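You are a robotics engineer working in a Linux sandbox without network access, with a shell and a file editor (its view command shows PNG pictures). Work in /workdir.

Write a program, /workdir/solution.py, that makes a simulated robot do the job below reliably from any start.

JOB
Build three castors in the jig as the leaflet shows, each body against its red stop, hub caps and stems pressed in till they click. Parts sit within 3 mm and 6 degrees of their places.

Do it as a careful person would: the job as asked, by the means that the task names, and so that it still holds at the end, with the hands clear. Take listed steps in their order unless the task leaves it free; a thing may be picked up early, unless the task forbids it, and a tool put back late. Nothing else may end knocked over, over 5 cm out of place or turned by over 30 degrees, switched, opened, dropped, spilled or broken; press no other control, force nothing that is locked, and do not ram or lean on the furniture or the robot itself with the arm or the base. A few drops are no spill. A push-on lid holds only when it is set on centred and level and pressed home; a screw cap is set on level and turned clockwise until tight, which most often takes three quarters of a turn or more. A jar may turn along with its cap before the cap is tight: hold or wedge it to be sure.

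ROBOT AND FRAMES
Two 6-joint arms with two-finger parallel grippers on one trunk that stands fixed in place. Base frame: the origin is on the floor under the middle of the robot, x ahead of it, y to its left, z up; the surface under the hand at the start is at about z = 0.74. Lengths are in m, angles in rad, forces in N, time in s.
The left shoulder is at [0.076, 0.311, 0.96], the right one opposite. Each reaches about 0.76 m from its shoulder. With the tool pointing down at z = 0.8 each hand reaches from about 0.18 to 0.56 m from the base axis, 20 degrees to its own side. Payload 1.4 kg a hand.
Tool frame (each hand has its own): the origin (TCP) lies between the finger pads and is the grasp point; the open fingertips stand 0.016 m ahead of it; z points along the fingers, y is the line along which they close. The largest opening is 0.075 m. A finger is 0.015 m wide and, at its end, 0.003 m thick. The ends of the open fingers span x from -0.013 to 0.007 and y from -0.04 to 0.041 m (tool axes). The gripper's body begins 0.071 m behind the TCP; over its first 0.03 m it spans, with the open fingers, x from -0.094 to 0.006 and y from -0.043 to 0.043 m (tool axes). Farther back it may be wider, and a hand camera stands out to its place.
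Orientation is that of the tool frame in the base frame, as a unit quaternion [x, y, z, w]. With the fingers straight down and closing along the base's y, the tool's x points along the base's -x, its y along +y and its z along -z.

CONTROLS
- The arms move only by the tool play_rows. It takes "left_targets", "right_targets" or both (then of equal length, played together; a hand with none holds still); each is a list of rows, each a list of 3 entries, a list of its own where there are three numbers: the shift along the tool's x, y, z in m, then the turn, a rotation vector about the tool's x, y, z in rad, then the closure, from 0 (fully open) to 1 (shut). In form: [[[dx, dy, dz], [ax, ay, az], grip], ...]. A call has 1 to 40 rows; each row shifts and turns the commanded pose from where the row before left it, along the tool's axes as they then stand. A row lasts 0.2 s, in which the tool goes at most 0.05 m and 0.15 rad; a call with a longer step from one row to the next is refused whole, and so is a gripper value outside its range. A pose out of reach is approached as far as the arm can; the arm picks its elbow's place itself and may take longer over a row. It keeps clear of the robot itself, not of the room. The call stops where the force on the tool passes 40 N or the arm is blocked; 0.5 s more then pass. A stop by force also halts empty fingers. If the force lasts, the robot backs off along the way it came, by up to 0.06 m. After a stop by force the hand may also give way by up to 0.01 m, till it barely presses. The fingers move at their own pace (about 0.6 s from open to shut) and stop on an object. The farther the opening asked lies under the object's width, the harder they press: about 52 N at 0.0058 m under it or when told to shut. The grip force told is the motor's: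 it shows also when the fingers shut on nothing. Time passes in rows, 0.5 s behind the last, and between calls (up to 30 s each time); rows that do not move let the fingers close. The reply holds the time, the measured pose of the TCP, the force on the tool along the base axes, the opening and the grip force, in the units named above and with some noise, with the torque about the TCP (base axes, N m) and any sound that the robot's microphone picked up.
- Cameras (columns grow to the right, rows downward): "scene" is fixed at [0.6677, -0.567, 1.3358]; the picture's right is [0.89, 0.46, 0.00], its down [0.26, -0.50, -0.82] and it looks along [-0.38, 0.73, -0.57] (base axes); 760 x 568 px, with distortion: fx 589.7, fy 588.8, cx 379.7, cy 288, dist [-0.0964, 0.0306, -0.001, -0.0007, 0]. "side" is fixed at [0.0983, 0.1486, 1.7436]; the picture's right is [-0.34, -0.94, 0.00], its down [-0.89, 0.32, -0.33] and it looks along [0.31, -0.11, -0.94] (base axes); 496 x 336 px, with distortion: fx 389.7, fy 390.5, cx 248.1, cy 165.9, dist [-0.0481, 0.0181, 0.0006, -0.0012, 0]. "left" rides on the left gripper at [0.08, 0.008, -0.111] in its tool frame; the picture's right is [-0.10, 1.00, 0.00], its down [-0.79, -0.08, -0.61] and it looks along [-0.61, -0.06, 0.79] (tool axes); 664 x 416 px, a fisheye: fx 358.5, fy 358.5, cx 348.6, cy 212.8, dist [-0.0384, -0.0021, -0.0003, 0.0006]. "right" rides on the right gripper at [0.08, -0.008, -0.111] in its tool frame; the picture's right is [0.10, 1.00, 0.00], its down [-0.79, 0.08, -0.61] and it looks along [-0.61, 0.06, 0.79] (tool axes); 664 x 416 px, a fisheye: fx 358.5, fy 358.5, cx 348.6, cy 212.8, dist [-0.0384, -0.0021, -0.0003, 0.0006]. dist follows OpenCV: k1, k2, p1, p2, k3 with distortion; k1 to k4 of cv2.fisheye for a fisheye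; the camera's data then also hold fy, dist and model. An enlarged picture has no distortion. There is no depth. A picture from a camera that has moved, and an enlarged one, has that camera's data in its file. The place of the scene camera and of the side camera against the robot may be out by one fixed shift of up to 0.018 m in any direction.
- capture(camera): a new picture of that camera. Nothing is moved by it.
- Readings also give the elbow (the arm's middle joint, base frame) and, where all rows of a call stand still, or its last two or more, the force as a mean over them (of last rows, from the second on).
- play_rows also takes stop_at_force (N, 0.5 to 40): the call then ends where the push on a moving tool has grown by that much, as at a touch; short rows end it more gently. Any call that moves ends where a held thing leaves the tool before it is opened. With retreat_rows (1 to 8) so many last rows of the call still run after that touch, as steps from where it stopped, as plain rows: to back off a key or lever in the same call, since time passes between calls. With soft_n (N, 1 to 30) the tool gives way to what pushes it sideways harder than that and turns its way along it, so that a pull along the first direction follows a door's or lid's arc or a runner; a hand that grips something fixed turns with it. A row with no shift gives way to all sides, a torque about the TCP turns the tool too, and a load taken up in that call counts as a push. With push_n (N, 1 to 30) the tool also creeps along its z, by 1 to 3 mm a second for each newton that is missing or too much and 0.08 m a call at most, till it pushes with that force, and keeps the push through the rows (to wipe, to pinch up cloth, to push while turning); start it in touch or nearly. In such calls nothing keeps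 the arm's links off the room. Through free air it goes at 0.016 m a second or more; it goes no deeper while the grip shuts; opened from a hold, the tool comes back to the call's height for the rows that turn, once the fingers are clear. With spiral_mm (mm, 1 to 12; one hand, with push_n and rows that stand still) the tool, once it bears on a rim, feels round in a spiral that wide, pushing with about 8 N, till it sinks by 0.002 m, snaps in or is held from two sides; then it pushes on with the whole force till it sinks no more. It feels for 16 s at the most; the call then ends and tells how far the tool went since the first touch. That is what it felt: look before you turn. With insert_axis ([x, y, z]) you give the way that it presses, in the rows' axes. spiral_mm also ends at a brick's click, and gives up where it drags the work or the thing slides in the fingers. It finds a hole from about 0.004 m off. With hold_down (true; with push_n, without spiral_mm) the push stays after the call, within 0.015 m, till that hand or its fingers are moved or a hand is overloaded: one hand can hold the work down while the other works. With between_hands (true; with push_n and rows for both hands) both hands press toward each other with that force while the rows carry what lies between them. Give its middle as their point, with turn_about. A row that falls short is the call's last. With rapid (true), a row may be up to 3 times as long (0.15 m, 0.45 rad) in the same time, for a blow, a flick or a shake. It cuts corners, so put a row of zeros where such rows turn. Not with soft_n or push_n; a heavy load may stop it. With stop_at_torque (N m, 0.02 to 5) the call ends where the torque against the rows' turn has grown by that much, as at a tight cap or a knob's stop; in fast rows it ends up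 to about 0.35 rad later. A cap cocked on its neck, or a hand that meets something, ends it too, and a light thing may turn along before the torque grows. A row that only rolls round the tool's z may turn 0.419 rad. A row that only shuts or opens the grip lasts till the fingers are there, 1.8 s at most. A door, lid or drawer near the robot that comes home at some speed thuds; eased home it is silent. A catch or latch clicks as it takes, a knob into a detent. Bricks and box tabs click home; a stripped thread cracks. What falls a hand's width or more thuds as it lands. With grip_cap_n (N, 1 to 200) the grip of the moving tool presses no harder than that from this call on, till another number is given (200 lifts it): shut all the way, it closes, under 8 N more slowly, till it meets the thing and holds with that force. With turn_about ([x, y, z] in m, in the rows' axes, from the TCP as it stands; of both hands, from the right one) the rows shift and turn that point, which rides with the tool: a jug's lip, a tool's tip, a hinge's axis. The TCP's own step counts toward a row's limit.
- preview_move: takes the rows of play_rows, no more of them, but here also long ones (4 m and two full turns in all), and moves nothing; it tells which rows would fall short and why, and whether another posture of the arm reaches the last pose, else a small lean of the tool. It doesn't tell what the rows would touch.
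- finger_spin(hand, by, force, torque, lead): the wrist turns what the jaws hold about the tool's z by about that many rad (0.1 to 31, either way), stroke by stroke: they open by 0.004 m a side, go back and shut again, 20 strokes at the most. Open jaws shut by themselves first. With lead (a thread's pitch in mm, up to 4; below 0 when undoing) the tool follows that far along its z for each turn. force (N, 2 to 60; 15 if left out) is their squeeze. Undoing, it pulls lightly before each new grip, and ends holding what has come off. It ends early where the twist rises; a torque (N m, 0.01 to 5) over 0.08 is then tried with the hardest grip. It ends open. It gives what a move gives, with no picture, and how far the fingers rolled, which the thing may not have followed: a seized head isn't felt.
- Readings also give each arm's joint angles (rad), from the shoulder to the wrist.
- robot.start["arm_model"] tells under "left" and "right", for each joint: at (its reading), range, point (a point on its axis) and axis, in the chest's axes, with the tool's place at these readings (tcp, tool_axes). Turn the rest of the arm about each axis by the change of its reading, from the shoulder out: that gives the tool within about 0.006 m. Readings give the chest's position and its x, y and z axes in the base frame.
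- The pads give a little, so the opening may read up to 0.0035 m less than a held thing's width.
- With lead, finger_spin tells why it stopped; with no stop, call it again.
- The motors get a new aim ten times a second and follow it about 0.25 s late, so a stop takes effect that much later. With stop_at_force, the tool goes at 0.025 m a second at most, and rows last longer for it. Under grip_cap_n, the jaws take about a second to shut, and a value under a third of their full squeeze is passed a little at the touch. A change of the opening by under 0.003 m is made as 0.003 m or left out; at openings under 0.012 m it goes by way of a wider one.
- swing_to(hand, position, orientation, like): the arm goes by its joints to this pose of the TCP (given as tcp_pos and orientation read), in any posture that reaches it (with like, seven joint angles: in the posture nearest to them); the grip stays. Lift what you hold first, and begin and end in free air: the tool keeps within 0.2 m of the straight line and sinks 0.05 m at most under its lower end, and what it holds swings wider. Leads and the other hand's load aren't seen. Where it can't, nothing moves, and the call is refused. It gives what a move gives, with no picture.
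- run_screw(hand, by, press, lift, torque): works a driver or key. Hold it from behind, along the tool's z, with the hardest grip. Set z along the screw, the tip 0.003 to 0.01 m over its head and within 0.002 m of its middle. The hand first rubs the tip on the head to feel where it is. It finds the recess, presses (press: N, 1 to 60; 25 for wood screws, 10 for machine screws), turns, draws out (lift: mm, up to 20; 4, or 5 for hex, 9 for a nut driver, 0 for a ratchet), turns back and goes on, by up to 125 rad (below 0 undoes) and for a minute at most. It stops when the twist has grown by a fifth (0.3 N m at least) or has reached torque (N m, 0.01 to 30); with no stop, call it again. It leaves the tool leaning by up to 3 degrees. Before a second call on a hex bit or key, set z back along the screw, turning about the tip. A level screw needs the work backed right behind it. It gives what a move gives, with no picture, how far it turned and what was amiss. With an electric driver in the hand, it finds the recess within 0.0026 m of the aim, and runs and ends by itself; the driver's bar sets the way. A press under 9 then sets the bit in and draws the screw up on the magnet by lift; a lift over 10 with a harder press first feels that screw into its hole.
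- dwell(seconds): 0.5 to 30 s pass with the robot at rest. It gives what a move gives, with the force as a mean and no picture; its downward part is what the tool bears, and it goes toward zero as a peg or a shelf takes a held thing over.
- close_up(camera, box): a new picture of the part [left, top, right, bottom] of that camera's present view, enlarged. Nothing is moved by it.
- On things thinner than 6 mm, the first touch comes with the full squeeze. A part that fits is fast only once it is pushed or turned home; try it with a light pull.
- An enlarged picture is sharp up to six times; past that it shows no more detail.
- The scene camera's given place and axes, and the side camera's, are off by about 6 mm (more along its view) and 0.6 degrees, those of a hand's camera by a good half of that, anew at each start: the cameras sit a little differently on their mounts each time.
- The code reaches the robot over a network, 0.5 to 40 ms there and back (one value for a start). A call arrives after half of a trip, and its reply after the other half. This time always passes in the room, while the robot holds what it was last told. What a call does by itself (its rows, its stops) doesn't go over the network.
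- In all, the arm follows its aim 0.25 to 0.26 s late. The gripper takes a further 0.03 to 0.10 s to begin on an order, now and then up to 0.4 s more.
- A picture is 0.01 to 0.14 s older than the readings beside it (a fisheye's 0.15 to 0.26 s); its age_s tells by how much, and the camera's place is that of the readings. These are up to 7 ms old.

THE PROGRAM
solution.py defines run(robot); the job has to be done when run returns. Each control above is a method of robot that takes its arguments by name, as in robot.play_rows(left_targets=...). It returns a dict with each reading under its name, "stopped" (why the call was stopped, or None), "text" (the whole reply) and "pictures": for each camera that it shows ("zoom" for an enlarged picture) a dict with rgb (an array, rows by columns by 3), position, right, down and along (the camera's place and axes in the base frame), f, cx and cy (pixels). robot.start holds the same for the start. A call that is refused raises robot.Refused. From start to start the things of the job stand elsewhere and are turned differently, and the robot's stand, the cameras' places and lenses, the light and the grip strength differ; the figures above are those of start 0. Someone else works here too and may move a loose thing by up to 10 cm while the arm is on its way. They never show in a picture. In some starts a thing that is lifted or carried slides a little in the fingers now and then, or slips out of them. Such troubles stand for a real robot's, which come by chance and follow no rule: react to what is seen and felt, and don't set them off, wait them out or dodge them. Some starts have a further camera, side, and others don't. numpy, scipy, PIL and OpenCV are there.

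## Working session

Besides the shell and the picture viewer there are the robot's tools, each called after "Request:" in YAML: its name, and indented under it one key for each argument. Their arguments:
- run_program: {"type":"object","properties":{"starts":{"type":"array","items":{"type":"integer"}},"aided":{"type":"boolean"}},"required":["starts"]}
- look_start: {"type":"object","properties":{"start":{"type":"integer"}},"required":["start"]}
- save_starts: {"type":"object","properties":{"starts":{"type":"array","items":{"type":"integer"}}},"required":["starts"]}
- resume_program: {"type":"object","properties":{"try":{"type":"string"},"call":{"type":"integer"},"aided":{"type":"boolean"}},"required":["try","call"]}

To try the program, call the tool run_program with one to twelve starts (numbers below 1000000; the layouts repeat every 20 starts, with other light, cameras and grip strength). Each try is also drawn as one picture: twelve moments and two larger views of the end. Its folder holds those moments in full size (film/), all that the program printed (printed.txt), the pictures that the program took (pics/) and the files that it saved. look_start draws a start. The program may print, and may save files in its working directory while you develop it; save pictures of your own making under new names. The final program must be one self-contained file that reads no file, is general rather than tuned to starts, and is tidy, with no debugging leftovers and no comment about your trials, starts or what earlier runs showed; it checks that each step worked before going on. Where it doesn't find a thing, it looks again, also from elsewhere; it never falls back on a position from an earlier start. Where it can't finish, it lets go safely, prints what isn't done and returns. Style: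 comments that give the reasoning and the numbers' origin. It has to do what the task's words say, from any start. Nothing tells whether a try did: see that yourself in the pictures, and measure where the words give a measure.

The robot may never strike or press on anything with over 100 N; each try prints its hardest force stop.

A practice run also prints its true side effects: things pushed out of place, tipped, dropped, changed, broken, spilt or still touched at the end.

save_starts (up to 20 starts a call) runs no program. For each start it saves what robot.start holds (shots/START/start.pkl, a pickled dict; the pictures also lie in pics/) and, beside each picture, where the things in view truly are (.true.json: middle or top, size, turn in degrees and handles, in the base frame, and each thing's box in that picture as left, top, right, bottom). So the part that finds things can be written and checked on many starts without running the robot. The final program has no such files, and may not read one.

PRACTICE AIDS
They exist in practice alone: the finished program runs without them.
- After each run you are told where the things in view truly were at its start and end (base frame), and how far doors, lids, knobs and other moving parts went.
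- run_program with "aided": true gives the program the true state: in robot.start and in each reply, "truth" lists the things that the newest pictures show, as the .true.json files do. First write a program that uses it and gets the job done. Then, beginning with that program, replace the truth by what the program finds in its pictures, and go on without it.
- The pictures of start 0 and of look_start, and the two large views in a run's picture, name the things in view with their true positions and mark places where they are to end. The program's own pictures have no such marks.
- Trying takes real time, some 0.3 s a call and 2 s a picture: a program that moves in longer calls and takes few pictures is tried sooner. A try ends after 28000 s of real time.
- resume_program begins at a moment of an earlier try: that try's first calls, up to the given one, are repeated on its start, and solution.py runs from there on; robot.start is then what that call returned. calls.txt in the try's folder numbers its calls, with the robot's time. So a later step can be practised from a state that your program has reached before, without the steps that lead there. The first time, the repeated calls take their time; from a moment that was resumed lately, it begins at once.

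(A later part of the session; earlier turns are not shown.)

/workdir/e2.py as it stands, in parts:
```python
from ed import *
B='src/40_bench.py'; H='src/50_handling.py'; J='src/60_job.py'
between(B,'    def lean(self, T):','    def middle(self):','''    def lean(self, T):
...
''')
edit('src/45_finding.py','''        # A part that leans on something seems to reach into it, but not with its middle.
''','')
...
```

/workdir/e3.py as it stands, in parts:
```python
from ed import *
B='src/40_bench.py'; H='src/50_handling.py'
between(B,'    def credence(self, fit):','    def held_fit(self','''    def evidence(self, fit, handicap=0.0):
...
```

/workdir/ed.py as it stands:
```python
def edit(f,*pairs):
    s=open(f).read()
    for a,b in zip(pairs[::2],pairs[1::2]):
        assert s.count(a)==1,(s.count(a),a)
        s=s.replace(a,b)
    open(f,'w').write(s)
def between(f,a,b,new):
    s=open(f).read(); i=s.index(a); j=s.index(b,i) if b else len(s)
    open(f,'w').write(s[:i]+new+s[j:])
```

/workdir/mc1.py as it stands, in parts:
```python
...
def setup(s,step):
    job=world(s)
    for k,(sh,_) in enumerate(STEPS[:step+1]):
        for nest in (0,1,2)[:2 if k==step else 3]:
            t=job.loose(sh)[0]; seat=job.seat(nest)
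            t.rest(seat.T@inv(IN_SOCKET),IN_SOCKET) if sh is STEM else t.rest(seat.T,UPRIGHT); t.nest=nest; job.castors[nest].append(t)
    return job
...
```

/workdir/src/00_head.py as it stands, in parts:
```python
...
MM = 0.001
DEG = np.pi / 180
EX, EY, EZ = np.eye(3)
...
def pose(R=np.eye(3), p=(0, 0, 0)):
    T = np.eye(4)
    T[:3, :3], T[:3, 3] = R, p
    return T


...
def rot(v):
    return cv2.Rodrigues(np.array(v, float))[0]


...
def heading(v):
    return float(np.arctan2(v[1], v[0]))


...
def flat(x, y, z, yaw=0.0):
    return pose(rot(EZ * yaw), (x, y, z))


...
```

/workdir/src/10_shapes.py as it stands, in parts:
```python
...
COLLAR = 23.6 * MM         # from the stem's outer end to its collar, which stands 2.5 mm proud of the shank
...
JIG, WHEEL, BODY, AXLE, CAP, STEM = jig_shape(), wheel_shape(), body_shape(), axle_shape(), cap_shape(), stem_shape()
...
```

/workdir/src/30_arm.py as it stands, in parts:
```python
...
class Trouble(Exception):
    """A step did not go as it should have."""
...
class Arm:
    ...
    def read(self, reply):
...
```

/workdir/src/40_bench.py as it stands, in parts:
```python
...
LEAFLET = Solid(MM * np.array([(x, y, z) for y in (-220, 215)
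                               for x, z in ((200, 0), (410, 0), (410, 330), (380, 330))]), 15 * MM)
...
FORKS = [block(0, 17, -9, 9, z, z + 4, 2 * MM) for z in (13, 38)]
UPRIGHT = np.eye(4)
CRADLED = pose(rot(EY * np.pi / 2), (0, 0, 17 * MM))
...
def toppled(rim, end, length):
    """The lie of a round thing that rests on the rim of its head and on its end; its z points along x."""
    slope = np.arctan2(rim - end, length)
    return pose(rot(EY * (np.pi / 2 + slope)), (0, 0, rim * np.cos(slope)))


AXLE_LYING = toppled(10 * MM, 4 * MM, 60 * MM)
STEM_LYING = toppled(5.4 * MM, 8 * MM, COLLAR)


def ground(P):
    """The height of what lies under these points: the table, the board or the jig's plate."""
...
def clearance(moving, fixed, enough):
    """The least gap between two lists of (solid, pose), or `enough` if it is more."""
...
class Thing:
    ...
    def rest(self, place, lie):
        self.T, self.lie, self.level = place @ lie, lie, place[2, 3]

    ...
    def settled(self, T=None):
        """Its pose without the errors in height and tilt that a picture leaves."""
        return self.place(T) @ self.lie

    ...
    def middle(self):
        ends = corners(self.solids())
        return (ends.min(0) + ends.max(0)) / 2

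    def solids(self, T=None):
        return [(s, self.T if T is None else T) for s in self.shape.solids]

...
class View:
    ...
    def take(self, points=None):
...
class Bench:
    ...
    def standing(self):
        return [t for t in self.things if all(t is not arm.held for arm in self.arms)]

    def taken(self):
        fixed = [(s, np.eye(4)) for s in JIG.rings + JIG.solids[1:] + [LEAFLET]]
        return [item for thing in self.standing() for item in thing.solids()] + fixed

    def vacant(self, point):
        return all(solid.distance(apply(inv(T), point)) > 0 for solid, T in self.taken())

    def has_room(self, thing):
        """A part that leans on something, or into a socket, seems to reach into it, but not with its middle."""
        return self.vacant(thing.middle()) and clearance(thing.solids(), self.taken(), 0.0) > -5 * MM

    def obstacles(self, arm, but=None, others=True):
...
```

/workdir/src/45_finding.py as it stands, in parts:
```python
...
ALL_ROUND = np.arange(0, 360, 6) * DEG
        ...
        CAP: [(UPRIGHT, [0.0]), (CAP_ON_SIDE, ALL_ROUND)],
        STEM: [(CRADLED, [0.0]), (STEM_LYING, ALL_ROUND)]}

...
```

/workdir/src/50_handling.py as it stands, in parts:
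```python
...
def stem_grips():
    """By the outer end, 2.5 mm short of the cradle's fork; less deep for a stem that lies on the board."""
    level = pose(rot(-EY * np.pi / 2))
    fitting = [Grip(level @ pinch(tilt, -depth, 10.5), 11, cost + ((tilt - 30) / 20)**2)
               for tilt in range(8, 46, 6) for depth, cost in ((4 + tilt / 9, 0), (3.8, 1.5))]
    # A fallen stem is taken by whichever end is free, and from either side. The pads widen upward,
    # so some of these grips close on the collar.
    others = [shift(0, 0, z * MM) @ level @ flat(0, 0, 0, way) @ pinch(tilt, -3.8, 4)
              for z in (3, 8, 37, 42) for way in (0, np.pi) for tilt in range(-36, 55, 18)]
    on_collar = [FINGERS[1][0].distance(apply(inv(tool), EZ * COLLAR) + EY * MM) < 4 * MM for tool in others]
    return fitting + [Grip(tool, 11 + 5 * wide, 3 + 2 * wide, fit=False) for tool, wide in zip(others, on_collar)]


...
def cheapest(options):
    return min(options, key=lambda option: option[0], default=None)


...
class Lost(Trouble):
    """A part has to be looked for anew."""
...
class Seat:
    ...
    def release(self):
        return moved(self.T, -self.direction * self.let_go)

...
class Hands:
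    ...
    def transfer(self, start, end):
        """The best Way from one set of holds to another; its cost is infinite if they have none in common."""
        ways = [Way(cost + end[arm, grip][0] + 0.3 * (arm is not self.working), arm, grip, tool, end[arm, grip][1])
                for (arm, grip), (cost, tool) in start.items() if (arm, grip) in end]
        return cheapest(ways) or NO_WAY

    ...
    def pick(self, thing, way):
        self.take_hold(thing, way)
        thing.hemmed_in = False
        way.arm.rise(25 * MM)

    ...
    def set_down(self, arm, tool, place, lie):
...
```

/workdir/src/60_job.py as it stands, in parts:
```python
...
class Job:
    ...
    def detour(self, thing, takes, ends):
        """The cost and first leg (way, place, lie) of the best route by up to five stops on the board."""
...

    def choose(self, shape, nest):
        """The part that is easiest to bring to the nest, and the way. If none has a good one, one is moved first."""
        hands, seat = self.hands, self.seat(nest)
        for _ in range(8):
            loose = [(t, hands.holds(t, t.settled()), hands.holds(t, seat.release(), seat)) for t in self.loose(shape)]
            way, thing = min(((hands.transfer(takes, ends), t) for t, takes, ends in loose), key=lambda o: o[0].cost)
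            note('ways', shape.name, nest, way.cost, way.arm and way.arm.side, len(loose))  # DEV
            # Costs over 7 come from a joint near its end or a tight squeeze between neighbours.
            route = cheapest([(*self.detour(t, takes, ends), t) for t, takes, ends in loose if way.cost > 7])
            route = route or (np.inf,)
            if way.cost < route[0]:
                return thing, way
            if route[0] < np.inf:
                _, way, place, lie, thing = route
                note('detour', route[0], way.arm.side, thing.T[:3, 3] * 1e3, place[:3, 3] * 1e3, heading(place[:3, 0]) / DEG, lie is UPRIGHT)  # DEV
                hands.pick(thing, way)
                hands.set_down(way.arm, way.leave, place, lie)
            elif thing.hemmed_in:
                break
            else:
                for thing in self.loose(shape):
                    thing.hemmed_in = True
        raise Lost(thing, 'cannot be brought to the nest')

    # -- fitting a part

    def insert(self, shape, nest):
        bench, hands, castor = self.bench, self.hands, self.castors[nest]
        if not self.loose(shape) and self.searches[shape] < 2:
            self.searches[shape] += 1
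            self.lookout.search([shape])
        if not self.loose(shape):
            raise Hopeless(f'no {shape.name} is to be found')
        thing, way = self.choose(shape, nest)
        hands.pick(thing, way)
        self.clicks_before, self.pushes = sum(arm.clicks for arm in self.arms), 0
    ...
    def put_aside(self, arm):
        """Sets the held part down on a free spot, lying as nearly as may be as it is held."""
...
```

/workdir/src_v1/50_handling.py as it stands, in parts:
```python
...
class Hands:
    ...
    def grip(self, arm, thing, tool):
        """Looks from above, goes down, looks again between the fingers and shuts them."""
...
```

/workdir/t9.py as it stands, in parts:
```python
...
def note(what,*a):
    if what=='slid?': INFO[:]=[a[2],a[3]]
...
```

View /workdir/tmp/ov.png

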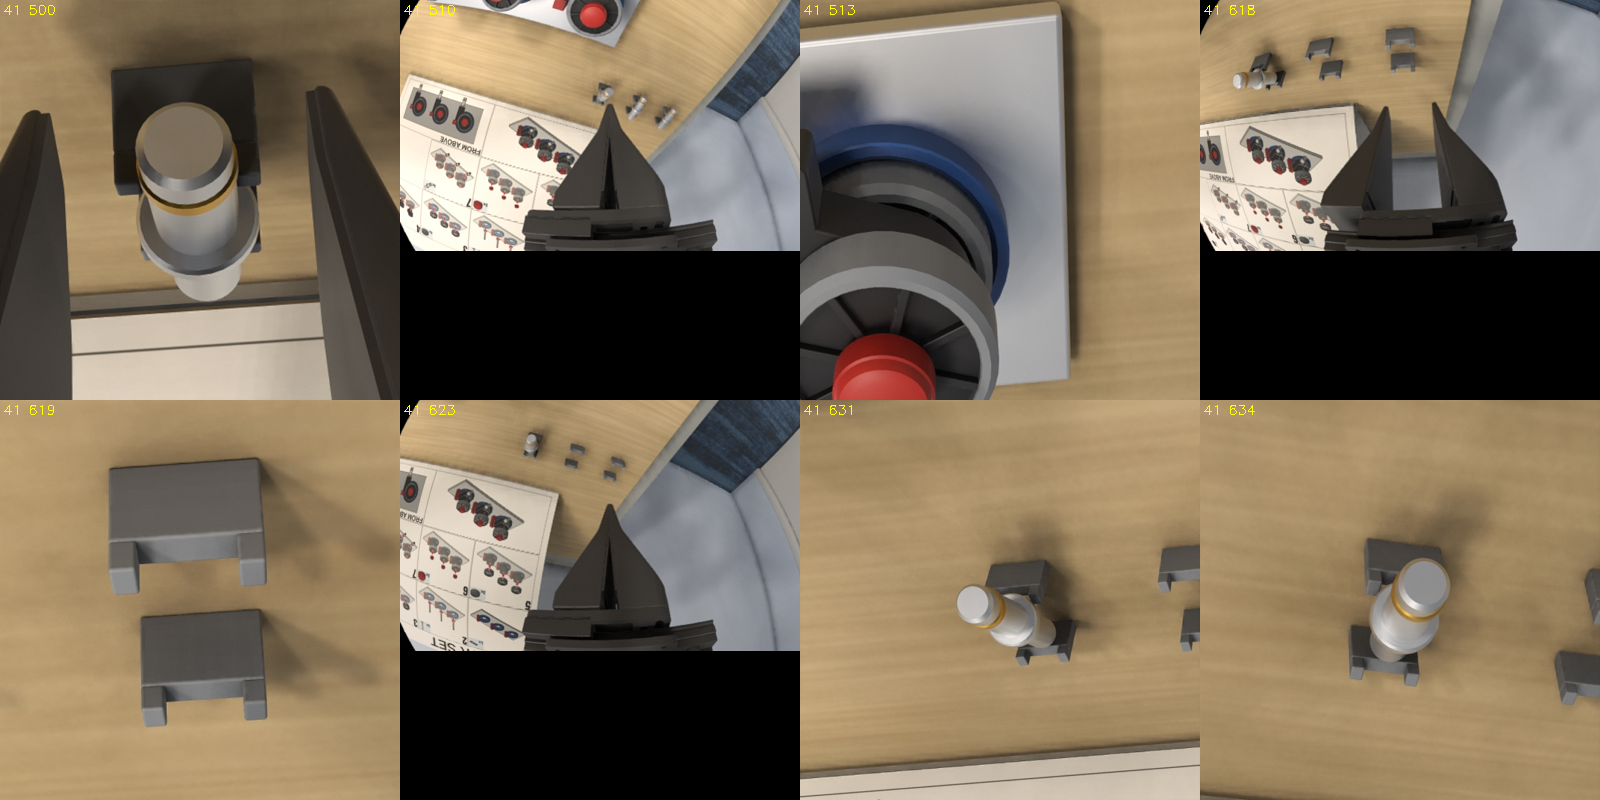

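```bash
cd /workdir; cat > e4.py <<'EOF'
from ed import *
B='src/40_bench.py'; H='src/50_handling.py'; J='src/60_job.py'
edit(B,'''    def taken(self):
        fixed = [(s, np.eye(4)) for s in JIG.rings + JIG.solids[1:] + [LEAFLET]]
        return [item for thing in self.standing() for item in thing.solids()] + fixed
''','''    def taken(self, but=None):
        fixed = [(s, np.eye(4)) for s in JIG.rings + JIG.solids[1:] + [LEAFLET]]
        return [item for thing in self.standing() if thing.shape is not but for item in thing.solids()] + fixed
''','''        """A part that leans on something, or into a socket, seems to reach into it, but not with its middle."""
        return self.vacant(thing.middle()) and clearance(thing.solids(), self.taken(), 0.0) > -5 * MM
''','''        """A part that leans on something seems to reach a little into it; a stem can lean into a body's socket."""
        others = self.taken(but=BODY if thing.shape is STEM else None)
        return self.vacant(thing.middle()) and clearance(thing.solids(), others, 0.0) > -2.5 * MM
''','''STEM_LYING = toppled(5.4 * MM, 8 * MM, COLLAR)
''','''STEM_LYING = toppled(5.4 * MM, 8 * MM, COLLAR)
# Tipped over one fork of its cradle, with either end on the board.
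STEM_TIPPED = [pose(rot(EY * 125 * DEG), EZ * 30.5 * MM), pose(rot(EY * 45 * DEG), EZ * 4 * MM)]
''')
edit('src/45_finding.py','STEM: [(CRADLED, [0.0]), (STEM_LYING, ALL_ROUND)]}','STEM: [(CRADLED, [0.0]), (STEM_LYING, ALL_ROUND)] + [(lie, [0.0]) for lie in STEM_TIPPED]}')
edit(H,'for tilt in range(-36, 55, 18)]','for tilt in range(-72, 91, 18)]')
between(J,'    def choose(self, shape, nest):','    # -- fitting a part','''    def choose(self, shape, nest):
        """The part that is easiest to bring to the nest, and the way. If none has a good one, one is moved first."""
        hands, seat = self.hands, self.seat(nest)
        for _ in range(8):
            loose = [(t, hands.holds(t, t.settled()), hands.holds(t, seat.release(), seat)) for t in self.loose(shape)]
            way, thing = min(((hands.transfer(takes, ends), t) for t, takes, ends in loose), key=lambda o: o[0].cost)
            note('ways', shape.name, nest, way.cost, way.arm and way.arm.side, len(loose))  # DEV
            # Costs over 7 come from a joint near its end or a tight squeeze between neighbours.
            route = cheapest([(*self.detour(t, takes, ends), t) for t, takes, ends in loose if way.cost > 7])
            route = route or (np.inf,)
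            if way.cost < route[0]:
                return thing, way
            if route[0] < np.inf:
                _, way, place, lie, thing = route
                note('detour', route[0], way.arm.side, thing.T[:3, 3] * 1e3, place[:3, 3] * 1e3, heading(place[:3, 0]) / DEG, lie is UPRIGHT)  # DEV
                hands.pick(thing, way)
                hands.set_down(way.arm, way.leave, place, lie)
            else:
                self.dislodge(thing)
        raise Trouble(f'no {shape.name} can be brought to the nest')

    def dislodge(self, thing):
        """For a part with no route: one that lies oddly is taken anyhow and put down in the open. If the
        fingers find no room, they are to open less; and if that does not help, it may have been seen wrongly."""
        holds = self.hands.holds(thing, thing.settled())
        note('dislodge', len(holds), thing.hemmed_in)  # DEV
        if holds:
            self.hands.pick(thing, self.hands.transfer(holds, holds))
            self.put_aside(self.hands.working)
        elif thing.hemmed_in:
            raise Lost(thing, 'cannot be taken hold of')
        else:
            thing.hemmed_in = True

''')
EOF
python3 e4.py; cat > t10.py <<'EOF'
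exec(open('/workdir/mc1.py').read().split("if __name__")[0])
for s in (1,3,13,14,19):
  job=setup(s,5); H=job.hands
  job.bench.fixtures+=[(f,flat(.1,y,0)@CRADLED) for f in FORKS for y in(.151,.206,.261)]
  t=job.loose(STEM)[0]; seat=job.seat(2)
  for y in (.151,.261):
    for x,lie in ((.097,STEM_TIPPED[0]),(.0955,STEM_TIPPED[1])):
        t.rest(flat(x,y,0),lie); t0=time.time(); h=H.holds(t,t.settled()); r=job.detour(t,h,H.holds(t,seat.release(),seat))
        w=H.transfer(h,h)
        print(s,y,x,len(h),'%.1f'%r[0],'anyhow %.1f'%w.cost,w.grip and '%.0f mm tilt %.0f'%(w.grip.width*1e3,np.arccos(-w.take[2,2])/DEG),'%.0fs'%(time.time()-t0),flush=True)
EOF
python3 t10.py
```

```text
Traceback (most recent call last):
  File "/workdir/t10.py", line 1, in <module>
    exec(open('/workdir/mc1.py').read().split("if __name__")[0])
    ~~~~^^^^^^^^^^^^^^^^^^^^^^^^^^^^^^^^^^^^^^^^^^^^^^^^^^^^^^^^
  File "<string>", line 1
    exec(open('/workdir/plan3.py').read().split("
                                                ^
SyntaxError: unterminated string literal (detected at line 1)
```

```bash
cd /workdir; f(){ awk -v a=$2 -v b=$3 '$1>=a && $1<=b' runs/048_start$1/log.txt | grep -v "jig o\|landed\|candidate" | cut -c1-130 | tail -$4; echo; }; f 147 440 480 400 | grep -v " fit o" | head -24; f 149 104 118 14; f 149 408 425 14; f 158 85 100 14
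```

```text
443    held o1107_cap n 78 share 0.77 moved [ 0.55 -0.26  0.54] [-0.01  0.01  0.  ] 0.77
445    held o1110_cap n 64 share 0.89 moved [0.02 0.   0.  ] [-0.14 -0.15  0.  ] 0.89
445 line up ahead 1.84 miss [ 1.17 -0.92  0.  ] askew 0.40
447    held o1112_cap n 64 share 0.89 moved [-0.11  0.04  0.07] [0.14 0.07 0.  ] 0.89
447 line up ahead 2.03 miss [ 0.34 -0.76  0.  ] askew 0.72
449    held o1114_cap n 64 share 0.90 moved [0.02 0.02 0.01] [-0.05 -0.07  0.  ] 0.90
449 line up ahead 2.43 miss [-1.11 -0.38  0.  ] askew 0.94
451    held o1116_cap n 64 share 0.89 moved [ 0.08 -0.05 -0.06] [-0.08 -0.03 -0.  ] 0.89
451 line up ahead 2.49 miss [ 0.87 -0.26  0.  ] askew 0.81
453    held o1118_cap n 64 share 0.90 moved [ 0.01  0.   -0.  ] [-0.03 -0.02  0.  ] 0.90
453 line up ahead 3.19 miss [1.8  0.15 0.  ] askew 0.74
455    held o1120_cap n 64 share 0.89 moved [-0.04 -0.01  0.02] [ 0.02  0.01 -0.  ] 0.89
455 line up ahead 2.98 miss [-0.54  0.7   0.  ] askew 0.68
456 tried [ 0. -0.  0.] 0 6.95 [ 0.63 -0.22 -3.32]
458 press 3 [ 0.39 -0.09 -4.35] [-1.2, 0.8, 2.8] [-0.18 -0.08 -0.98] -0.91
459 press 6 [ 0.32 -0.1  -7.37] [-0.8, -0.4, 6.3] [-0.35  0.21 -1.74] -1.06
460 press 9 [  0.33   0.02 -10.53] [1.0, 0.2, 8.7] [-0.83 -0.11 -2.2 ] -1.51
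461 TEXT heard: snap
461 press 12 [ -0.11   0.15 -12.6 ] [-0.3, -0.4, 11.2] [-1.32  0.27 -4.24] -0.36
467 sitting cap 0.83 [-0.36  0.66  0.12] 1.06 0.00
467 DONE cap 1 876.10
467 ways cap 2 inf None 1
467 ways cap 2 inf None 1
467 TROUBLE Lost('the cap cannot be brought to the nest')
105 DONE axle 1 177.70
105 ways axle 2 1.80 left 1
107    fit o197_axle n 70 share 0.78 moved [-0.03 -2.53 -4.05] [-0.13  0.23 -0.02]
108    fit o199_axle n 180 share 0.77 moved [-1.05  1.14 -2.47] [-0.33  0.24  0.02]
110    fit o201_axle n 115 share 0.89 moved [ 0.02 -0.55 -2.78] [-0.56  0.08 -0.03]
110 pick miss [-0.44  1.65 -0.88] [-0.22 -0.06 -0.01]
112    fit o203_axle n 115 share 0.89 moved [ 1.29  2.47 -3.02] [-0.48  0.03  0.14]
112 pick miss [-2.08  2.75 -3.89] [-0.1   0.82  0.06]
114    fit o205_axle n 115 share 0.88 moved [ 0.99  0.55 -2.64] [-0.5  -0.04  0.05]
114 pick miss [ 1.47 -0.96  1.9 ] [-0.17  0.69  0.21]
116    fit o207_axle n 115 share 0.86 moved [-0.8  -0.41 -2.67] [-0.41  0.04 -0.04]
116 pick miss [-2.31  1.76 -4.01] [-0.25  1.49  0.16]
118 TROUBLE Trouble('the fingers do not get round the axle')
118 ways axle 2 2.56 left 1

415    fit o498_cap n 66 share 0.27 moved [-1.51 -1.44  0.58] [ 0.16 -0.11 -0.04]
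415    fit o499_cap n 56 share 0.33 moved [1.31 0.4  0.81] [ 0.05 -0.29 -0.04]
415    fit o500_cap n 26 share 0.27 moved [0.38 2.79 1.15] [-0.21 -0.41 -0.05]
415    fit o501_cap n 0 share 0.00 moved [0. 0. 0.] [0. 0. 0.]
417    fit o503_cap n 83 share 0.84 moved [-0.4  -1.23 -1.14] [-0.11  0.42 -0.06]
417 pick miss [ 0.65 -0.63  1.69] [-0.28 -0.22 -0.09]
419    fit o505_cap n 83 share 0.85 moved [-0.02 -0.08 -0.82] [-0.06  0.38 -0.  ]
419 pick miss [ 1.57 -0.87  2.7 ] [-0.4  -0.38 -0.02]
421    fit o507_cap n 84 share 0.83 moved [-0.25 -0.5  -1.07] [-0.03  0.48 -0.02]
421 pick miss [-2.41 -0.04 -2.5 ] [ 0.17  0.04 -0.35]
423    fit o509_cap n 84 share 0.84 moved [-0.11  0.33 -0.89] [-0.05  0.54  0.02]
423 pick miss [-2.43  1.35 -4.87] [ 0.54  0.51 -0.79]
425 TROUBLE Trouble('the fingers do not get round the cap')
425 ways cap 2 0.92 left 1

 91    fit o190_axle n 201 share 0.77 moved [ 0.07  0.57 -0.21] [-0.01  0.25  0.  ]
 91 sitting axle 0.77 [ 0.07  0.57 -0.21] 0.25 0.00
 91    fit o191_axle n 201 share 0.77 moved [ 0.    0.59 -0.06] [-0.03  0.21 -0.  ]
 91 DONE axle 1 152.40
 91 ways axle 2 1.74 left 1
 93    fit o193_axle n 60 share 0.69 moved [-0.15 -2.45 -4.36] [-0.31  0.08 -0.04]
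 94    fit o195_axle n 148 share 0.75 moved [-1.55  1.5  -2.18] [-0.33  0.41  0.01]
 96    fit o197_axle n 115 share 0.90 moved [ 0.89 -0.84 -2.82] [-0.41  0.34 -0.02]
 96 pick miss [ 0.77  0.03 -1.11] [0.03 0.05 0.13]
 98    fit o199_axle n 115 share 0.50 moved [-0.55  2.24  1.46] [-0.35  0.36  0.07]
 98    fit o200_axle n 115 share 0.88 moved [ 0.63 -0.6  -5.02] [-0.27  0.45 -0.02]
 98 pick miss [-3.4   2.95 -4.55] [0.08 1.04 0.11]
100 TROUBLE Trouble('the fingers do not get round the axle')
100 ways axle 2 1.90 left 1
```

```bash
cd /workdir; ls; wc -l src/*.py; cat build.sh; cat t10.py; cat e4.py | head -150
```

```text
__pycache__
all.sh
ba.py
body.py
body2.py
body3.py
build.sh
c1.py
c2.py
c3.py
chk.sh
dev
e.py
e1.py
e2.py
e3.py
e4.py
ed.py
f1.py
f2.py
f3.py
f4.py
f5.py
f6.py
f7.py
f8.py
g1.py
g2.py
g3.py
geo.py
jl.py
k1.py
k2.py
lagdump.py
lg.sh
lib.py
mc1.py
mont.py
ov.py
p1.py
p2.py
p3.py
p4.py
p5.py
p6.py
p7.py
p8.py
pics
plan.py
plan2.py
plan3.py
replay.py
rp.py
rp2.py
runs
shots
shp.py
sl.sh
solution.py
src
src_v1
st.py
start0
t1.py
t10.py
t2.py
t3.py
t4.py
t5.py
t6.py
t7.py
t8.py
t9.py
tmp
tr.py
unused.py
v1.py
v2.py
world.py
   112 src/00_head.py
   265 src/10_shapes.py
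   201 src/20_vision.py
    49 src/25_search.py
   367 src/30_arm.py
   340 src/40_bench.py
    94 src/45_finding.py
   516 src/50_handling.py
   161 src/55_lookout.py
   343 src/60_job.py
  2448 total
#!/bin/sh
# build.sh [experiment]  |  build.sh final
if [ "$1" = final ]; then cat src/*.py | grep -v '# DEV$' > solution.py
else cat src/*.py dev/hooks.py dev/$1.py > solution.py; fi
python3 -m py_compile solution.py
exec(open('/workdir/mc1.py').read().split("if __name__")[0])
for s in (1,3,13,14,19):
  job=setup(s,5); H=job.hands
  job.bench.fixtures+=[(f,flat(.1,y,0)@CRADLED) for f in FORKS for y in(.151,.206,.261)]
  t=job.loose(STEM)[0]; seat=job.seat(2)
  for y in (.151,.261):
    for x,lie in ((.097,STEM_TIPPED[0]),(.0955,STEM_TIPPED[1])):
        t.rest(flat(x,y,0),lie); t0=time.time(); h=H.holds(t,t.settled()); r=job.detour(t,h,H.holds(t,seat.release(),seat))
        w=H.transfer(h,h)
        print(s,y,x,len(h),'%.1f'%r[0],'anyhow %.1f'%w.cost,w.grip and '%.0f mm tilt %.0f'%(w.grip.width*1e3,np.arccos(-w.take[2,2])/DEG),'%.0fs'%(time.time()-t0),flush=True)
from ed import *
B='src/40_bench.py'; H='src/50_handling.py'; J='src/60_job.py'
edit(B,'''    def taken(self):
        fixed = [(s, np.eye(4)) for s in JIG.rings + JIG.solids[1:] + [LEAFLET]]
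        return [item for thing in self.standing() for item in thing.solids()] + fixed
''','''    def taken(self, but=None):
        fixed = [(s, np.eye(4)) for s in JIG.rings + JIG.solids[1:] + [LEAFLET]]
        return [item for thing in self.standing() if thing.shape is not but for item in thing.solids()] + fixed
''','''        """A part that leans on something, or into a socket, seems to reach into it, but not with its middle."""
        return self.vacant(thing.middle()) and clearance(thing.solids(), self.taken(), 0.0) > -5 * MM
''','''        """A part that leans on something seems to reach a little into it; a stem can lean into a body's socket."""
        others = self.taken(but=BODY if thing.shape is STEM else None)
        return self.vacant(thing.middle()) and clearance(thing.solids(), others, 0.0) > -2.5 * MM
''','''STEM_LYING = toppled(5.4 * MM, 8 * MM, COLLAR)
''','''STEM_LYING = toppled(5.4 * MM, 8 * MM, COLLAR)
# Tipped over one fork of its cradle, with either end on the board.
STEM_TIPPED = [pose(rot(EY * 125 * DEG), EZ * 30.5 * MM), pose(rot(EY * 45 * DEG), EZ * 4 * MM)]
''')
edit('src/45_finding.py','STEM: [(CRADLED, [0.0]), (STEM_LYING, ALL_ROUND)]}','STEM: [(CRADLED, [0.0]), (STEM_LYING, ALL_ROUND)] + [(lie, [0.0]) for lie in STEM_TIPPED]}')
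edit(H,'for tilt in range(-36, 55, 18)]','for tilt in range(-72, 91, 18)]')
between(J,'    def choose(self, shape, nest):','    # -- fitting a part','''    def choose(self, shape, nest):
        """The part that is easiest to bring to the nest, and the way. If none has a good one, one is moved first."""
        hands, seat = self.hands, self.seat(nest)
        for _ in range(8):
            loose = [(t, hands.holds(t, t.settled()), hands.holds(t, seat.release(), seat)) for t in self.loose(shape)]
            way, thing = min(((hands.transfer(takes, ends), t) for t, takes, ends in loose), key=lambda o: o[0].cost)
            note('ways', shape.name, nest, way.cost, way.arm and way.arm.side, len(loose))  # DEV
            # Costs over 7 come from a joint near its end or a tight squeeze between neighbours.
            route = cheapest([(*self.detour(t, takes, ends), t) for t, takes, ends in loose if way.cost > 7])
            route = route or (np.inf,)
            if way.cost < route[0]:
                return thing, way
            if route[0] < np.inf:
                _, way, place, lie, thing = route
                note('detour', route[0], way.arm.side, thing.T[:3, 3] * 1e3, place[:3, 3] * 1e3, heading(place[:3, 0]) / DEG, lie is UPRIGHT)  # DEV
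                hands.pick(thing, way)
                hands.set_down(way.arm, way.leave, place, lie)
            else:
                self.dislodge(thing)
        raise Trouble(f'no {shape.name} can be brought to the nest')

    def dislodge(self, thing):
        """For a part with no route: one that lies oddly is taken anyhow and put down in the open. If the
        fingers find no room, they are to open less; and if that does not help, it may have been seen wrongly."""
        holds = self.hands.holds(thing, thing.settled())
        note('dislodge', len(holds), thing.hemmed_in)  # DEV
        if holds:
            self.hands.pick(thing, self.hands.transfer(holds, holds))
            self.put_aside(self.hands.working)
        elif thing.hemmed_in:
            raise Lost(thing, 'cannot be taken hold of')
        else:
            thing.hemmed_in = True

''')
```

```bash
cd /workdir; cat src/60_job.py
```

```text
# ---------------------------------------------------------------- the job

# The leaflet's order, and the height at which each part ends over the board.
LEVELS = np.cumsum([NEST_FLOOR, WHEEL_HEIGHT, BODY_HEIGHT, WHEEL_HEIGHT])
AXLE_TIP = PLATE + AXLE_LENGTH
STEPS = [(AXLE, PLATE), (WHEEL, LEVELS[0]), (BODY, LEVELS[1]), (WHEEL, LEVELS[2]),
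         (CAP, LEVELS[3] + 1.2 * MM), (STEM, None)]
IN_SOCKET = CRADLED.copy()      # lies as in its cradle, but has no forks under it
# Where parts may be set down between two grips (mm): the strip before the jig, which both arms reach, and its sides.
STRIP = [(x, y) for y in (-40, -90, 10, 60, -130, 110) for x in (-115, -145)]
SIDES = [(-10, -205), (-50, -205), (40, -205), (-20, 210), (-90, 210)]
REGRIP = 2      # the cost of such a stop


class Job:
    def __init__(self, robot):
        self.arms = [Arm(robot, side) for side in ('left', 'right')]
        self.bench = Bench(self.arms)
        self.hands = Hands(self.bench)
        self.lookout = Lookout(robot, self.bench, self.hands)
        self.castors, self.faults = [[], [], []], []
        self.started = None        # a part that was left at the nest and has yet to be seen home
        self.clicks_before, self.pushes, self.searches = 0, 0, Counter()

    def seat(self, nest):
        """The seat for the next part of this castor."""
        castor = self.castors[nest]
        shape, level = STEPS[len(castor)]
        if shape is STEM:
            return Socket(castor[2])
        T = flat(0, (nest - 1) * PITCH, level)
        if shape is AXLE:
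            return Seat(T, -EZ, NEST_FLOOR - PLATE, 1.5 * MM)
        # The first wheel is let go with the fingertips just over the ring, and sinks the last 2.5 mm.
        # The body goes down turned 4 degrees away from its stop, lest it land on it.
        seat = Seat(T, -EZ, AXLE_TIP - level, (2 if shape is WHEEL else 1.4) * MM,
                    let_go=2.5 * MM * (len(castor) == 1), turn=-4 * DEG * (shape is BODY))
        seat.target[:2] = apply(castor[0].T, EZ * AXLE_LENGTH)[:2]
        return seat

    def loose(self, shape):
        return [thing for thing in self.bench.things if thing.shape is shape and thing.nest is None]

    def clicked(self):
        return sum(arm.clicks for arm in self.arms) > self.clicks_before

    # -- getting a part within reach

    def free_spots(self, thing):
        others = [item for t in self.bench.standing() if t is not thing for item in t.solids() + t.forks()]
        spots = [np.array([x, y, 0]) * MM for x, y in (SIDES + STRIP if thing.shape is BODY else STRIP + SIDES)]
        return [spot for spot in spots if clearance([(drum(40, 0, 20), shift(*spot))], others, 0.02) >= 0.02][:5]

    def places(self, thing):
        """The ways to set the thing down on a free spot, each as a level frame and a lie."""
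        lies = {AXLE: [UPRIGHT, AXLE_LYING], STEM: [STEM_LYING]}.get(thing.shape, [UPRIGHT])
        if thing.T[2, 2] < 0.7:
            lies += {BODY: [BODY_ON_SIDE, BODY_FLIPPED], CAP: [CAP_ON_SIDE, CAP_FLIPPED]}.get(thing.shape, [])
        return [(flat(*spot, yaw) @ shift(*-corners(thing.solids(lie)).mean(0)[:2], 0), lie)
                for lie in lies for spot in self.free_spots(thing)
                for yaw in (np.arange(0, 360, 30) * DEG if abs(lie[2, 2]) < 0.7 or thing.shape is BODY else [0])]

    def detour(self, thing, takes, ends):
        """The cost and first leg (way, place, lie) of the best route by up to five stops on the board."""
        hands = self.hands
        stops = [(hands.holds(thing, place @ lie), place, lie) for place, lie in self.places(thing)]
        rests = [hands.transfer(holds, ends).cost for holds, _, _ in stops]
        between = np.array([[hands.transfer(a, b).cost + REGRIP for b, _, _ in stops] for a, _, _ in stops])
        for _ in range(4 if stops else 0):
            rests = np.minimum(rests, (between + rests).min(1))
        legs = [(hands.transfer(takes, holds), place, lie) for holds, place, lie in stops]
        return cheapest([(leg[0].cost + REGRIP + rest, *leg) for leg, rest in zip(legs, rests)]) or (np.inf,)

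    def choose(self, shape, nest):
        """The part that is easiest to bring to the nest, and the way. If none has a good one, one is moved first."""
        hands, seat = self.hands, self.seat(nest)
        for _ in range(8):
            loose = [(t, hands.holds(t, t.settled()), hands.holds(t, seat.release(), seat)) for t in self.loose(shape)]
            way, thing = min(((hands.transfer(takes, ends), t) for t, takes, ends in loose), key=lambda o: o[0].cost)
            note('ways', shape.name, nest, way.cost, way.arm and way.arm.side, len(loose))  # DEV
            # Costs over 7 come from a joint near its end or a tight squeeze between neighbours.
            route = cheapest([(*self.detour(t, takes, ends), t) for t, takes, ends in loose if way.cost > 7])
            route = route or (np.inf,)
            if way.cost < route[0]:
                return thing, way
            if route[0] < np.inf:
                _, way, place, lie, thing = route
                note('detour', route[0], way.arm.side, thing.T[:3, 3] * 1e3, place[:3, 3] * 1e3, heading(place[:3, 0]) / DEG, lie is UPRIGHT)  # DEV
                hands.pick(thing, way)
                hands.set_down(way.arm, way.leave, place, lie)
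            else:
                self.dislodge(thing)
        raise Trouble(f'no {shape.name} can be brought to the nest')

    def dislodge(self, thing):
        """For a part with no route: one that lies oddly is taken anyhow and put down in the open. If the
        fingers find no room, they are to open less; and if that does not help, it may have been seen wrongly."""
        holds = self.hands.holds(thing, thing.settled())
        note('dislodge', len(holds), thing.hemmed_in)  # DEV
        if holds:
            self.hands.pick(thing, self.hands.transfer(holds, holds))
            self.put_aside(self.hands.working)
        elif thing.hemmed_in:
            raise Lost(thing, 'cannot be taken hold of')
        else:
            thing.hemmed_in = True

    # -- fitting a part

    def insert(self, shape, nest):
        bench, hands, castor = self.bench, self.hands, self.castors[nest]
        if not self.loose(shape) and self.searches[shape] < 2:
            self.searches[shape] += 1
            self.lookout.search([shape])
        if not self.loose(shape):
            raise Hopeless(f'no {shape.name} is to be found')
        thing, way = self.choose(shape, nest)
        hands.pick(thing, way)
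        self.clicks_before, self.pushes = sum(arm.clicks for arm in self.arms), 0
        arm, seat = way.arm, self.seat(nest)
        hands.hover(arm, way.leave, seat.approach)
        view = View(bench, arm)
        view.add(hands.surroundings(arm, seat))
        hands.look_at_held(arm, view)
        if castor:
            view.resting(castor[2 if shape is STEM else 0], 0.6 * MM, 2 * DEG)
        self.drive(arm, hands.enter(arm, self.seat(nest).seen_in(view), way.leave))

    def drive(self, arm, seat):
        """Takes a started part the rest of the way and lets go. Whether it sits is for the next look to tell."""
        self.started = arm.held
        if seat.depth > 10 * MM:
            self.hands.slide_home(arm, seat)
        if arm.held.shape is CAP and not self.clicked():
            self.hands.press(arm, seat)
        self.hands.let_go(arm)

    def look_at(self, nest, azimuth):
        return self.lookout.look(np.array([-0.015, (nest - 1) * PITCH, 0.04]), azimuth * DEG, 40 * DEG)

    def shortfall(self, nest, view):
        """How far the started part is from home, or None if the view does not show it on its way in."""
        thing, castor, seat = self.started, self.castors[nest], self.seat(nest)
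        lie = IN_SOCKET if thing.shape is STEM else UPRIGHT
        view.add(corners(thing.solids(seat.T) + [item for part in castor for item in part.solids()]))
        root = spread((0.8 + 1.2 * np.abs(seat.direction)) * MM, np.array([1.5, 1.5, 4]) * DEG)
        for short in np.arange(0, max(seat.depth - 3 * MM, MM), 6 * MM):
            fit = view.fit(thing, moved(seat.T, -seat.direction * short), root)
            off = apply(fit.seen, seat.mouth) - apply(seat.T, seat.mouth)
            short = -off @ seat.direction
            askew = norm(fit.seen[:3, 2] - seat.T[:3, 2])
            note('sitting', thing.shape.name, clearness(fit), off * 1e3, askew / DEG, gap(seat.T, fit.seen)[5] / DEG)  # DEV
            if clearness(fit) > 0.42 and norm(off + short * seat.direction) < 3.5 * MM and askew < 5 * DEG:
                # Pictures tell the height to a millimetre or so; whatever is stuck stands out by much more.
                short = short if short > 2.5 * MM else 0.0
                thing.rest(moved(seat.T, -seat.direction * short) @ inv(lie), lie)
                for part in [thing] + castor[:3:2]:
                    view.resting(part, 0.7 * MM, 3 * DEG)
                return short
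        return None

    def drive_again(self, nest):
        """Takes hold of a part that is stuck on its way in, where it is."""
        thing = self.started
        way = self.hands.way_to_hold(thing, thing.settled())
        self.hands.take_hold(thing, way)
        self.drive(way.arm, self.seat(nest))

    def advance(self, nest):
        """One try at getting the next part of this castor home. Says whether it is."""
        shape = STEPS[len(self.castors[nest])][0]
        if self.started is None:
            self.insert(shape, nest)
        thing, short = self.started, None
        for azimuth in (None, 0, -35):
            view = View(self.bench, self.hands.working) if azimuth is None else self.look_at(nest, azimuth)
            short = view and self.shortfall(nest, view)
            if short is not None:
                break
        else:
            raise Lost(thing)
        if shape is STEM:
            while self.pushes < 4 and not self.clicked():
                self.pushes += 1
                self.hands.clamp(thing, (0.6 if self.pushes % 2 else 1.5) * MM)
        elif self.pushes < 3 and (not self.clicked() if shape is CAP else short > 0):
            self.pushes += 1
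            self.drive_again(nest)
            return False
        if shape in (CAP, STEM) and not self.clicked():
            self.faults.append(f'the {shape.name} of castor {nest + 1} was not heard to click')
        elif shape not in (CAP, STEM) and short > 0:
            raise Hopeless('it sticks on its way in')
        thing.nest, self.started = nest, None
        self.castors[nest].append(thing)
        return True

    # -- when things go wrong

    def recover(self, trouble, nest):
        """Empties the hand safely, and finds again what has been lost."""
        hands, arm = self.hands, self.hands.working
        lost = trouble.thing if isinstance(trouble, Lost) else None
        arm.get_in_step()
        if arm.held is not None:
            thing, seat = arm.held, self.seat(nest)
            thing.T = arm.tool() @ arm.grasp
            off = apply(thing.T, seat.mouth) - seat.target
            if not hands.holding(arm):
                arm.held = None
                arm.rise(30 * MM)
                # A part that left the fingers over its seat may have dropped into it.
                self.started, lost = (thing, None) if norm(np.cross(off, seat.direction)) < 10 * MM else (None, thing)
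            elif off @ seat.direction > 2 * MM and norm(np.cross(off, seat.direction)) < 4 * MM:
                self.started = thing
                hands.let_go(arm)
            else:
                self.started = None
                self.put_aside(arm)
        if lost in self.bench.things:
            self.started = None if lost is self.started else self.started
            self.bench.things.remove(lost)
            self.lookout.search_near(lost.shape, lost.T[:3, 3])

    def put_aside(self, arm):
        """Sets the held part down on a free spot, lying as nearly as may be as it is held."""
        thing, options = arm.held, []
        thing.T = arm.tool() @ arm.grasp
        obstacles = self.bench.obstacles(arm, others=False)
        # The deep grip on a stem would bring the fingertips down before it.
        heights = (0, 3 * MM) if thing.shape is STEM else (0,)
        for (place, lie), turn, above in itertools.product(self.places(thing), np.arange(-60, 61, 30) * DEG, heights):
            tool = self.hands.bringing(arm, flat(0, 0, 0, turn) @ arm.tool(), moved(place @ lie, EZ * above))
            cost = self.hands.hold_cost(arm, tool, arm.opening + 2 * RELEASE_ROOM, BEND_TO_TAKE, obstacles)
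            if cost is not None:
                options.append((cost + 3 * norm(gap(arm.tool(), tool)[3:]), tool, place, lie))
        if options:
            return self.hands.set_down(arm, *cheapest(options)[1:])
        # Held too far askew for that, it is brought down as it is, and has to be found anew.
        for spot in self.free_spots(thing):
            tool = moved(arm.tool(), spot - thing.middle())
            tool[2, 3] += 2 * MM - corners(self.bench.hand(arm, tool, arm.opening))[:, 2].min()
            if self.hands.hold_cost(arm, tool, arm.opening + 2 * RELEASE_ROOM, BEND_TO_TAKE, obstacles) is not None:
                self.hands.hover(arm, tool, EZ * 25 * MM)
                arm.glide(tool, 4 * MM)
                self.hands.let_go(arm)
                raise Lost(thing)
        raise Hopeless(f'there is no place to put the {thing.shape.name} down')

    def add_part(self, nest):
        trouble, self.started = None, None
        for _ in range(12):
            try:
                if trouble is not None:
                    self.recover(trouble, nest)
                trouble = None
                if self.advance(nest):
                    return
            except Hopeless:
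                raise
            except Trouble as new:
                note('TROUBLE', repr(new))  # DEV
                trouble, arm = new, self.hands.working
                self.hands.failures[arm, arm.grip] += 0.3 if isinstance(new, Lost) else 1
        raise Hopeless(str(trouble or 'it does not stay in its place'))

    # -- the whole

    def build(self):
        self.lookout.locate_jig()
        self.hands.park(self.arms[0])
        self.lookout.search(list(COUNTS))
        for step, (shape, _) in enumerate(STEPS):
            for nest, castor in enumerate(self.castors):
                if len(castor) == step:
                    try:
                        self.add_part(nest)
                        note('DONE', shape.name, nest, self.hands.working.reply['time_s'])  # DEV
                    except Hopeless as trouble:
                        self.faults.append(f'castor {nest + 1} lacks its {shape.name} and all after it: {trouble}')
                        self.empty_hands()

    def swung(self, nest, home):
        """How far a finished castor's body has swung off its stop, told by the stem's middle; None if unseen.

        The dark body shows badly between its wheels, the steel stem well."""
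        stem = self.castors[nest][-1]
        swinging = np.r_[np.cross(EZ, STEM_IN_BODY[:3, 3]), EZ] * 4 * DEG
        for azimuth in (0, -35, 35):
            view = self.look_at(nest, azimuth)
            if view is not None:
                view.add(corners(stem.solids(home) + self.castors[nest][2].solids()))
                fit = view.fit(stem, home, np.c_[spread(0.8 * MM, 0.7 * DEG), swinging])
                off = apply(fit.seen, EZ * STEM_LENGTH / 2) - apply(home, EZ * STEM_LENGTH / 2)
                note('off stop', clearness(fit), off * 1e3, heading(fit.seen[:3, 2]) / DEG)  # DEV
                if clearness(fit) > 0.5:
                    stem.rest(fit.seen @ inv(IN_SOCKET), IN_SOCKET)
                    return off[1]
        return None

    def inspect(self):
        """A body may rebound from its stop as the vice opens, or be brushed by the work on its neighbour."""
        for nest, castor in enumerate(self.castors):
            home = flat(0, (nest - 1) * PITCH, LEVELS[1]) @ STEM_IN_BODY
            # Up to 1.3 mm come from the play on the axle, with the body on its stop; the task allows 3 mm.
            for allowed in np.array([1.3, 1.3, 2, 3]) * MM if len(castor) == len(STEPS) else ():
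                off = self.swung(nest, home)
                if off is not None and off < allowed:
                    break
                if off is None or allowed == 3 * MM:
                    self.faults.append(f'the body of castor {nest + 1} is not seen to be against its stop')
                    break
                # The next look tells whether it has helped. Beyond 4 mm a finger would come down on the stem.
                with suppress(Trouble):
                    if off < 4 * MM:
                        self.hands.square_up(castor[-1], home)
                    else:
                        self.hands.clamp(castor[-1], 0.6 * MM)

    def empty_hands(self):
        for arm in self.arms:
            if arm.held is not None and self.hands.holding(arm):
                with suppress(Lost):
                    self.put_aside(arm)
            arm.held = None

    def withdraw(self):
        if self.hands.working is not None:
            self.hands.park(self.hands.working)


def run(robot):
    job = Job(robot)
    stages = {'building the castors': job.build, 'the last check': job.inspect,
              'putting down what is held': job.empty_hands, 'drawing the hands back': job.withdraw}
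    for name, stage in stages.items():
        try:
            stage()
        except (Trouble, np.linalg.LinAlgError) as trouble:
            job.faults.append(f'{name}: {trouble}')
    for fault in job.faults:
        print('Not done:', fault)
```

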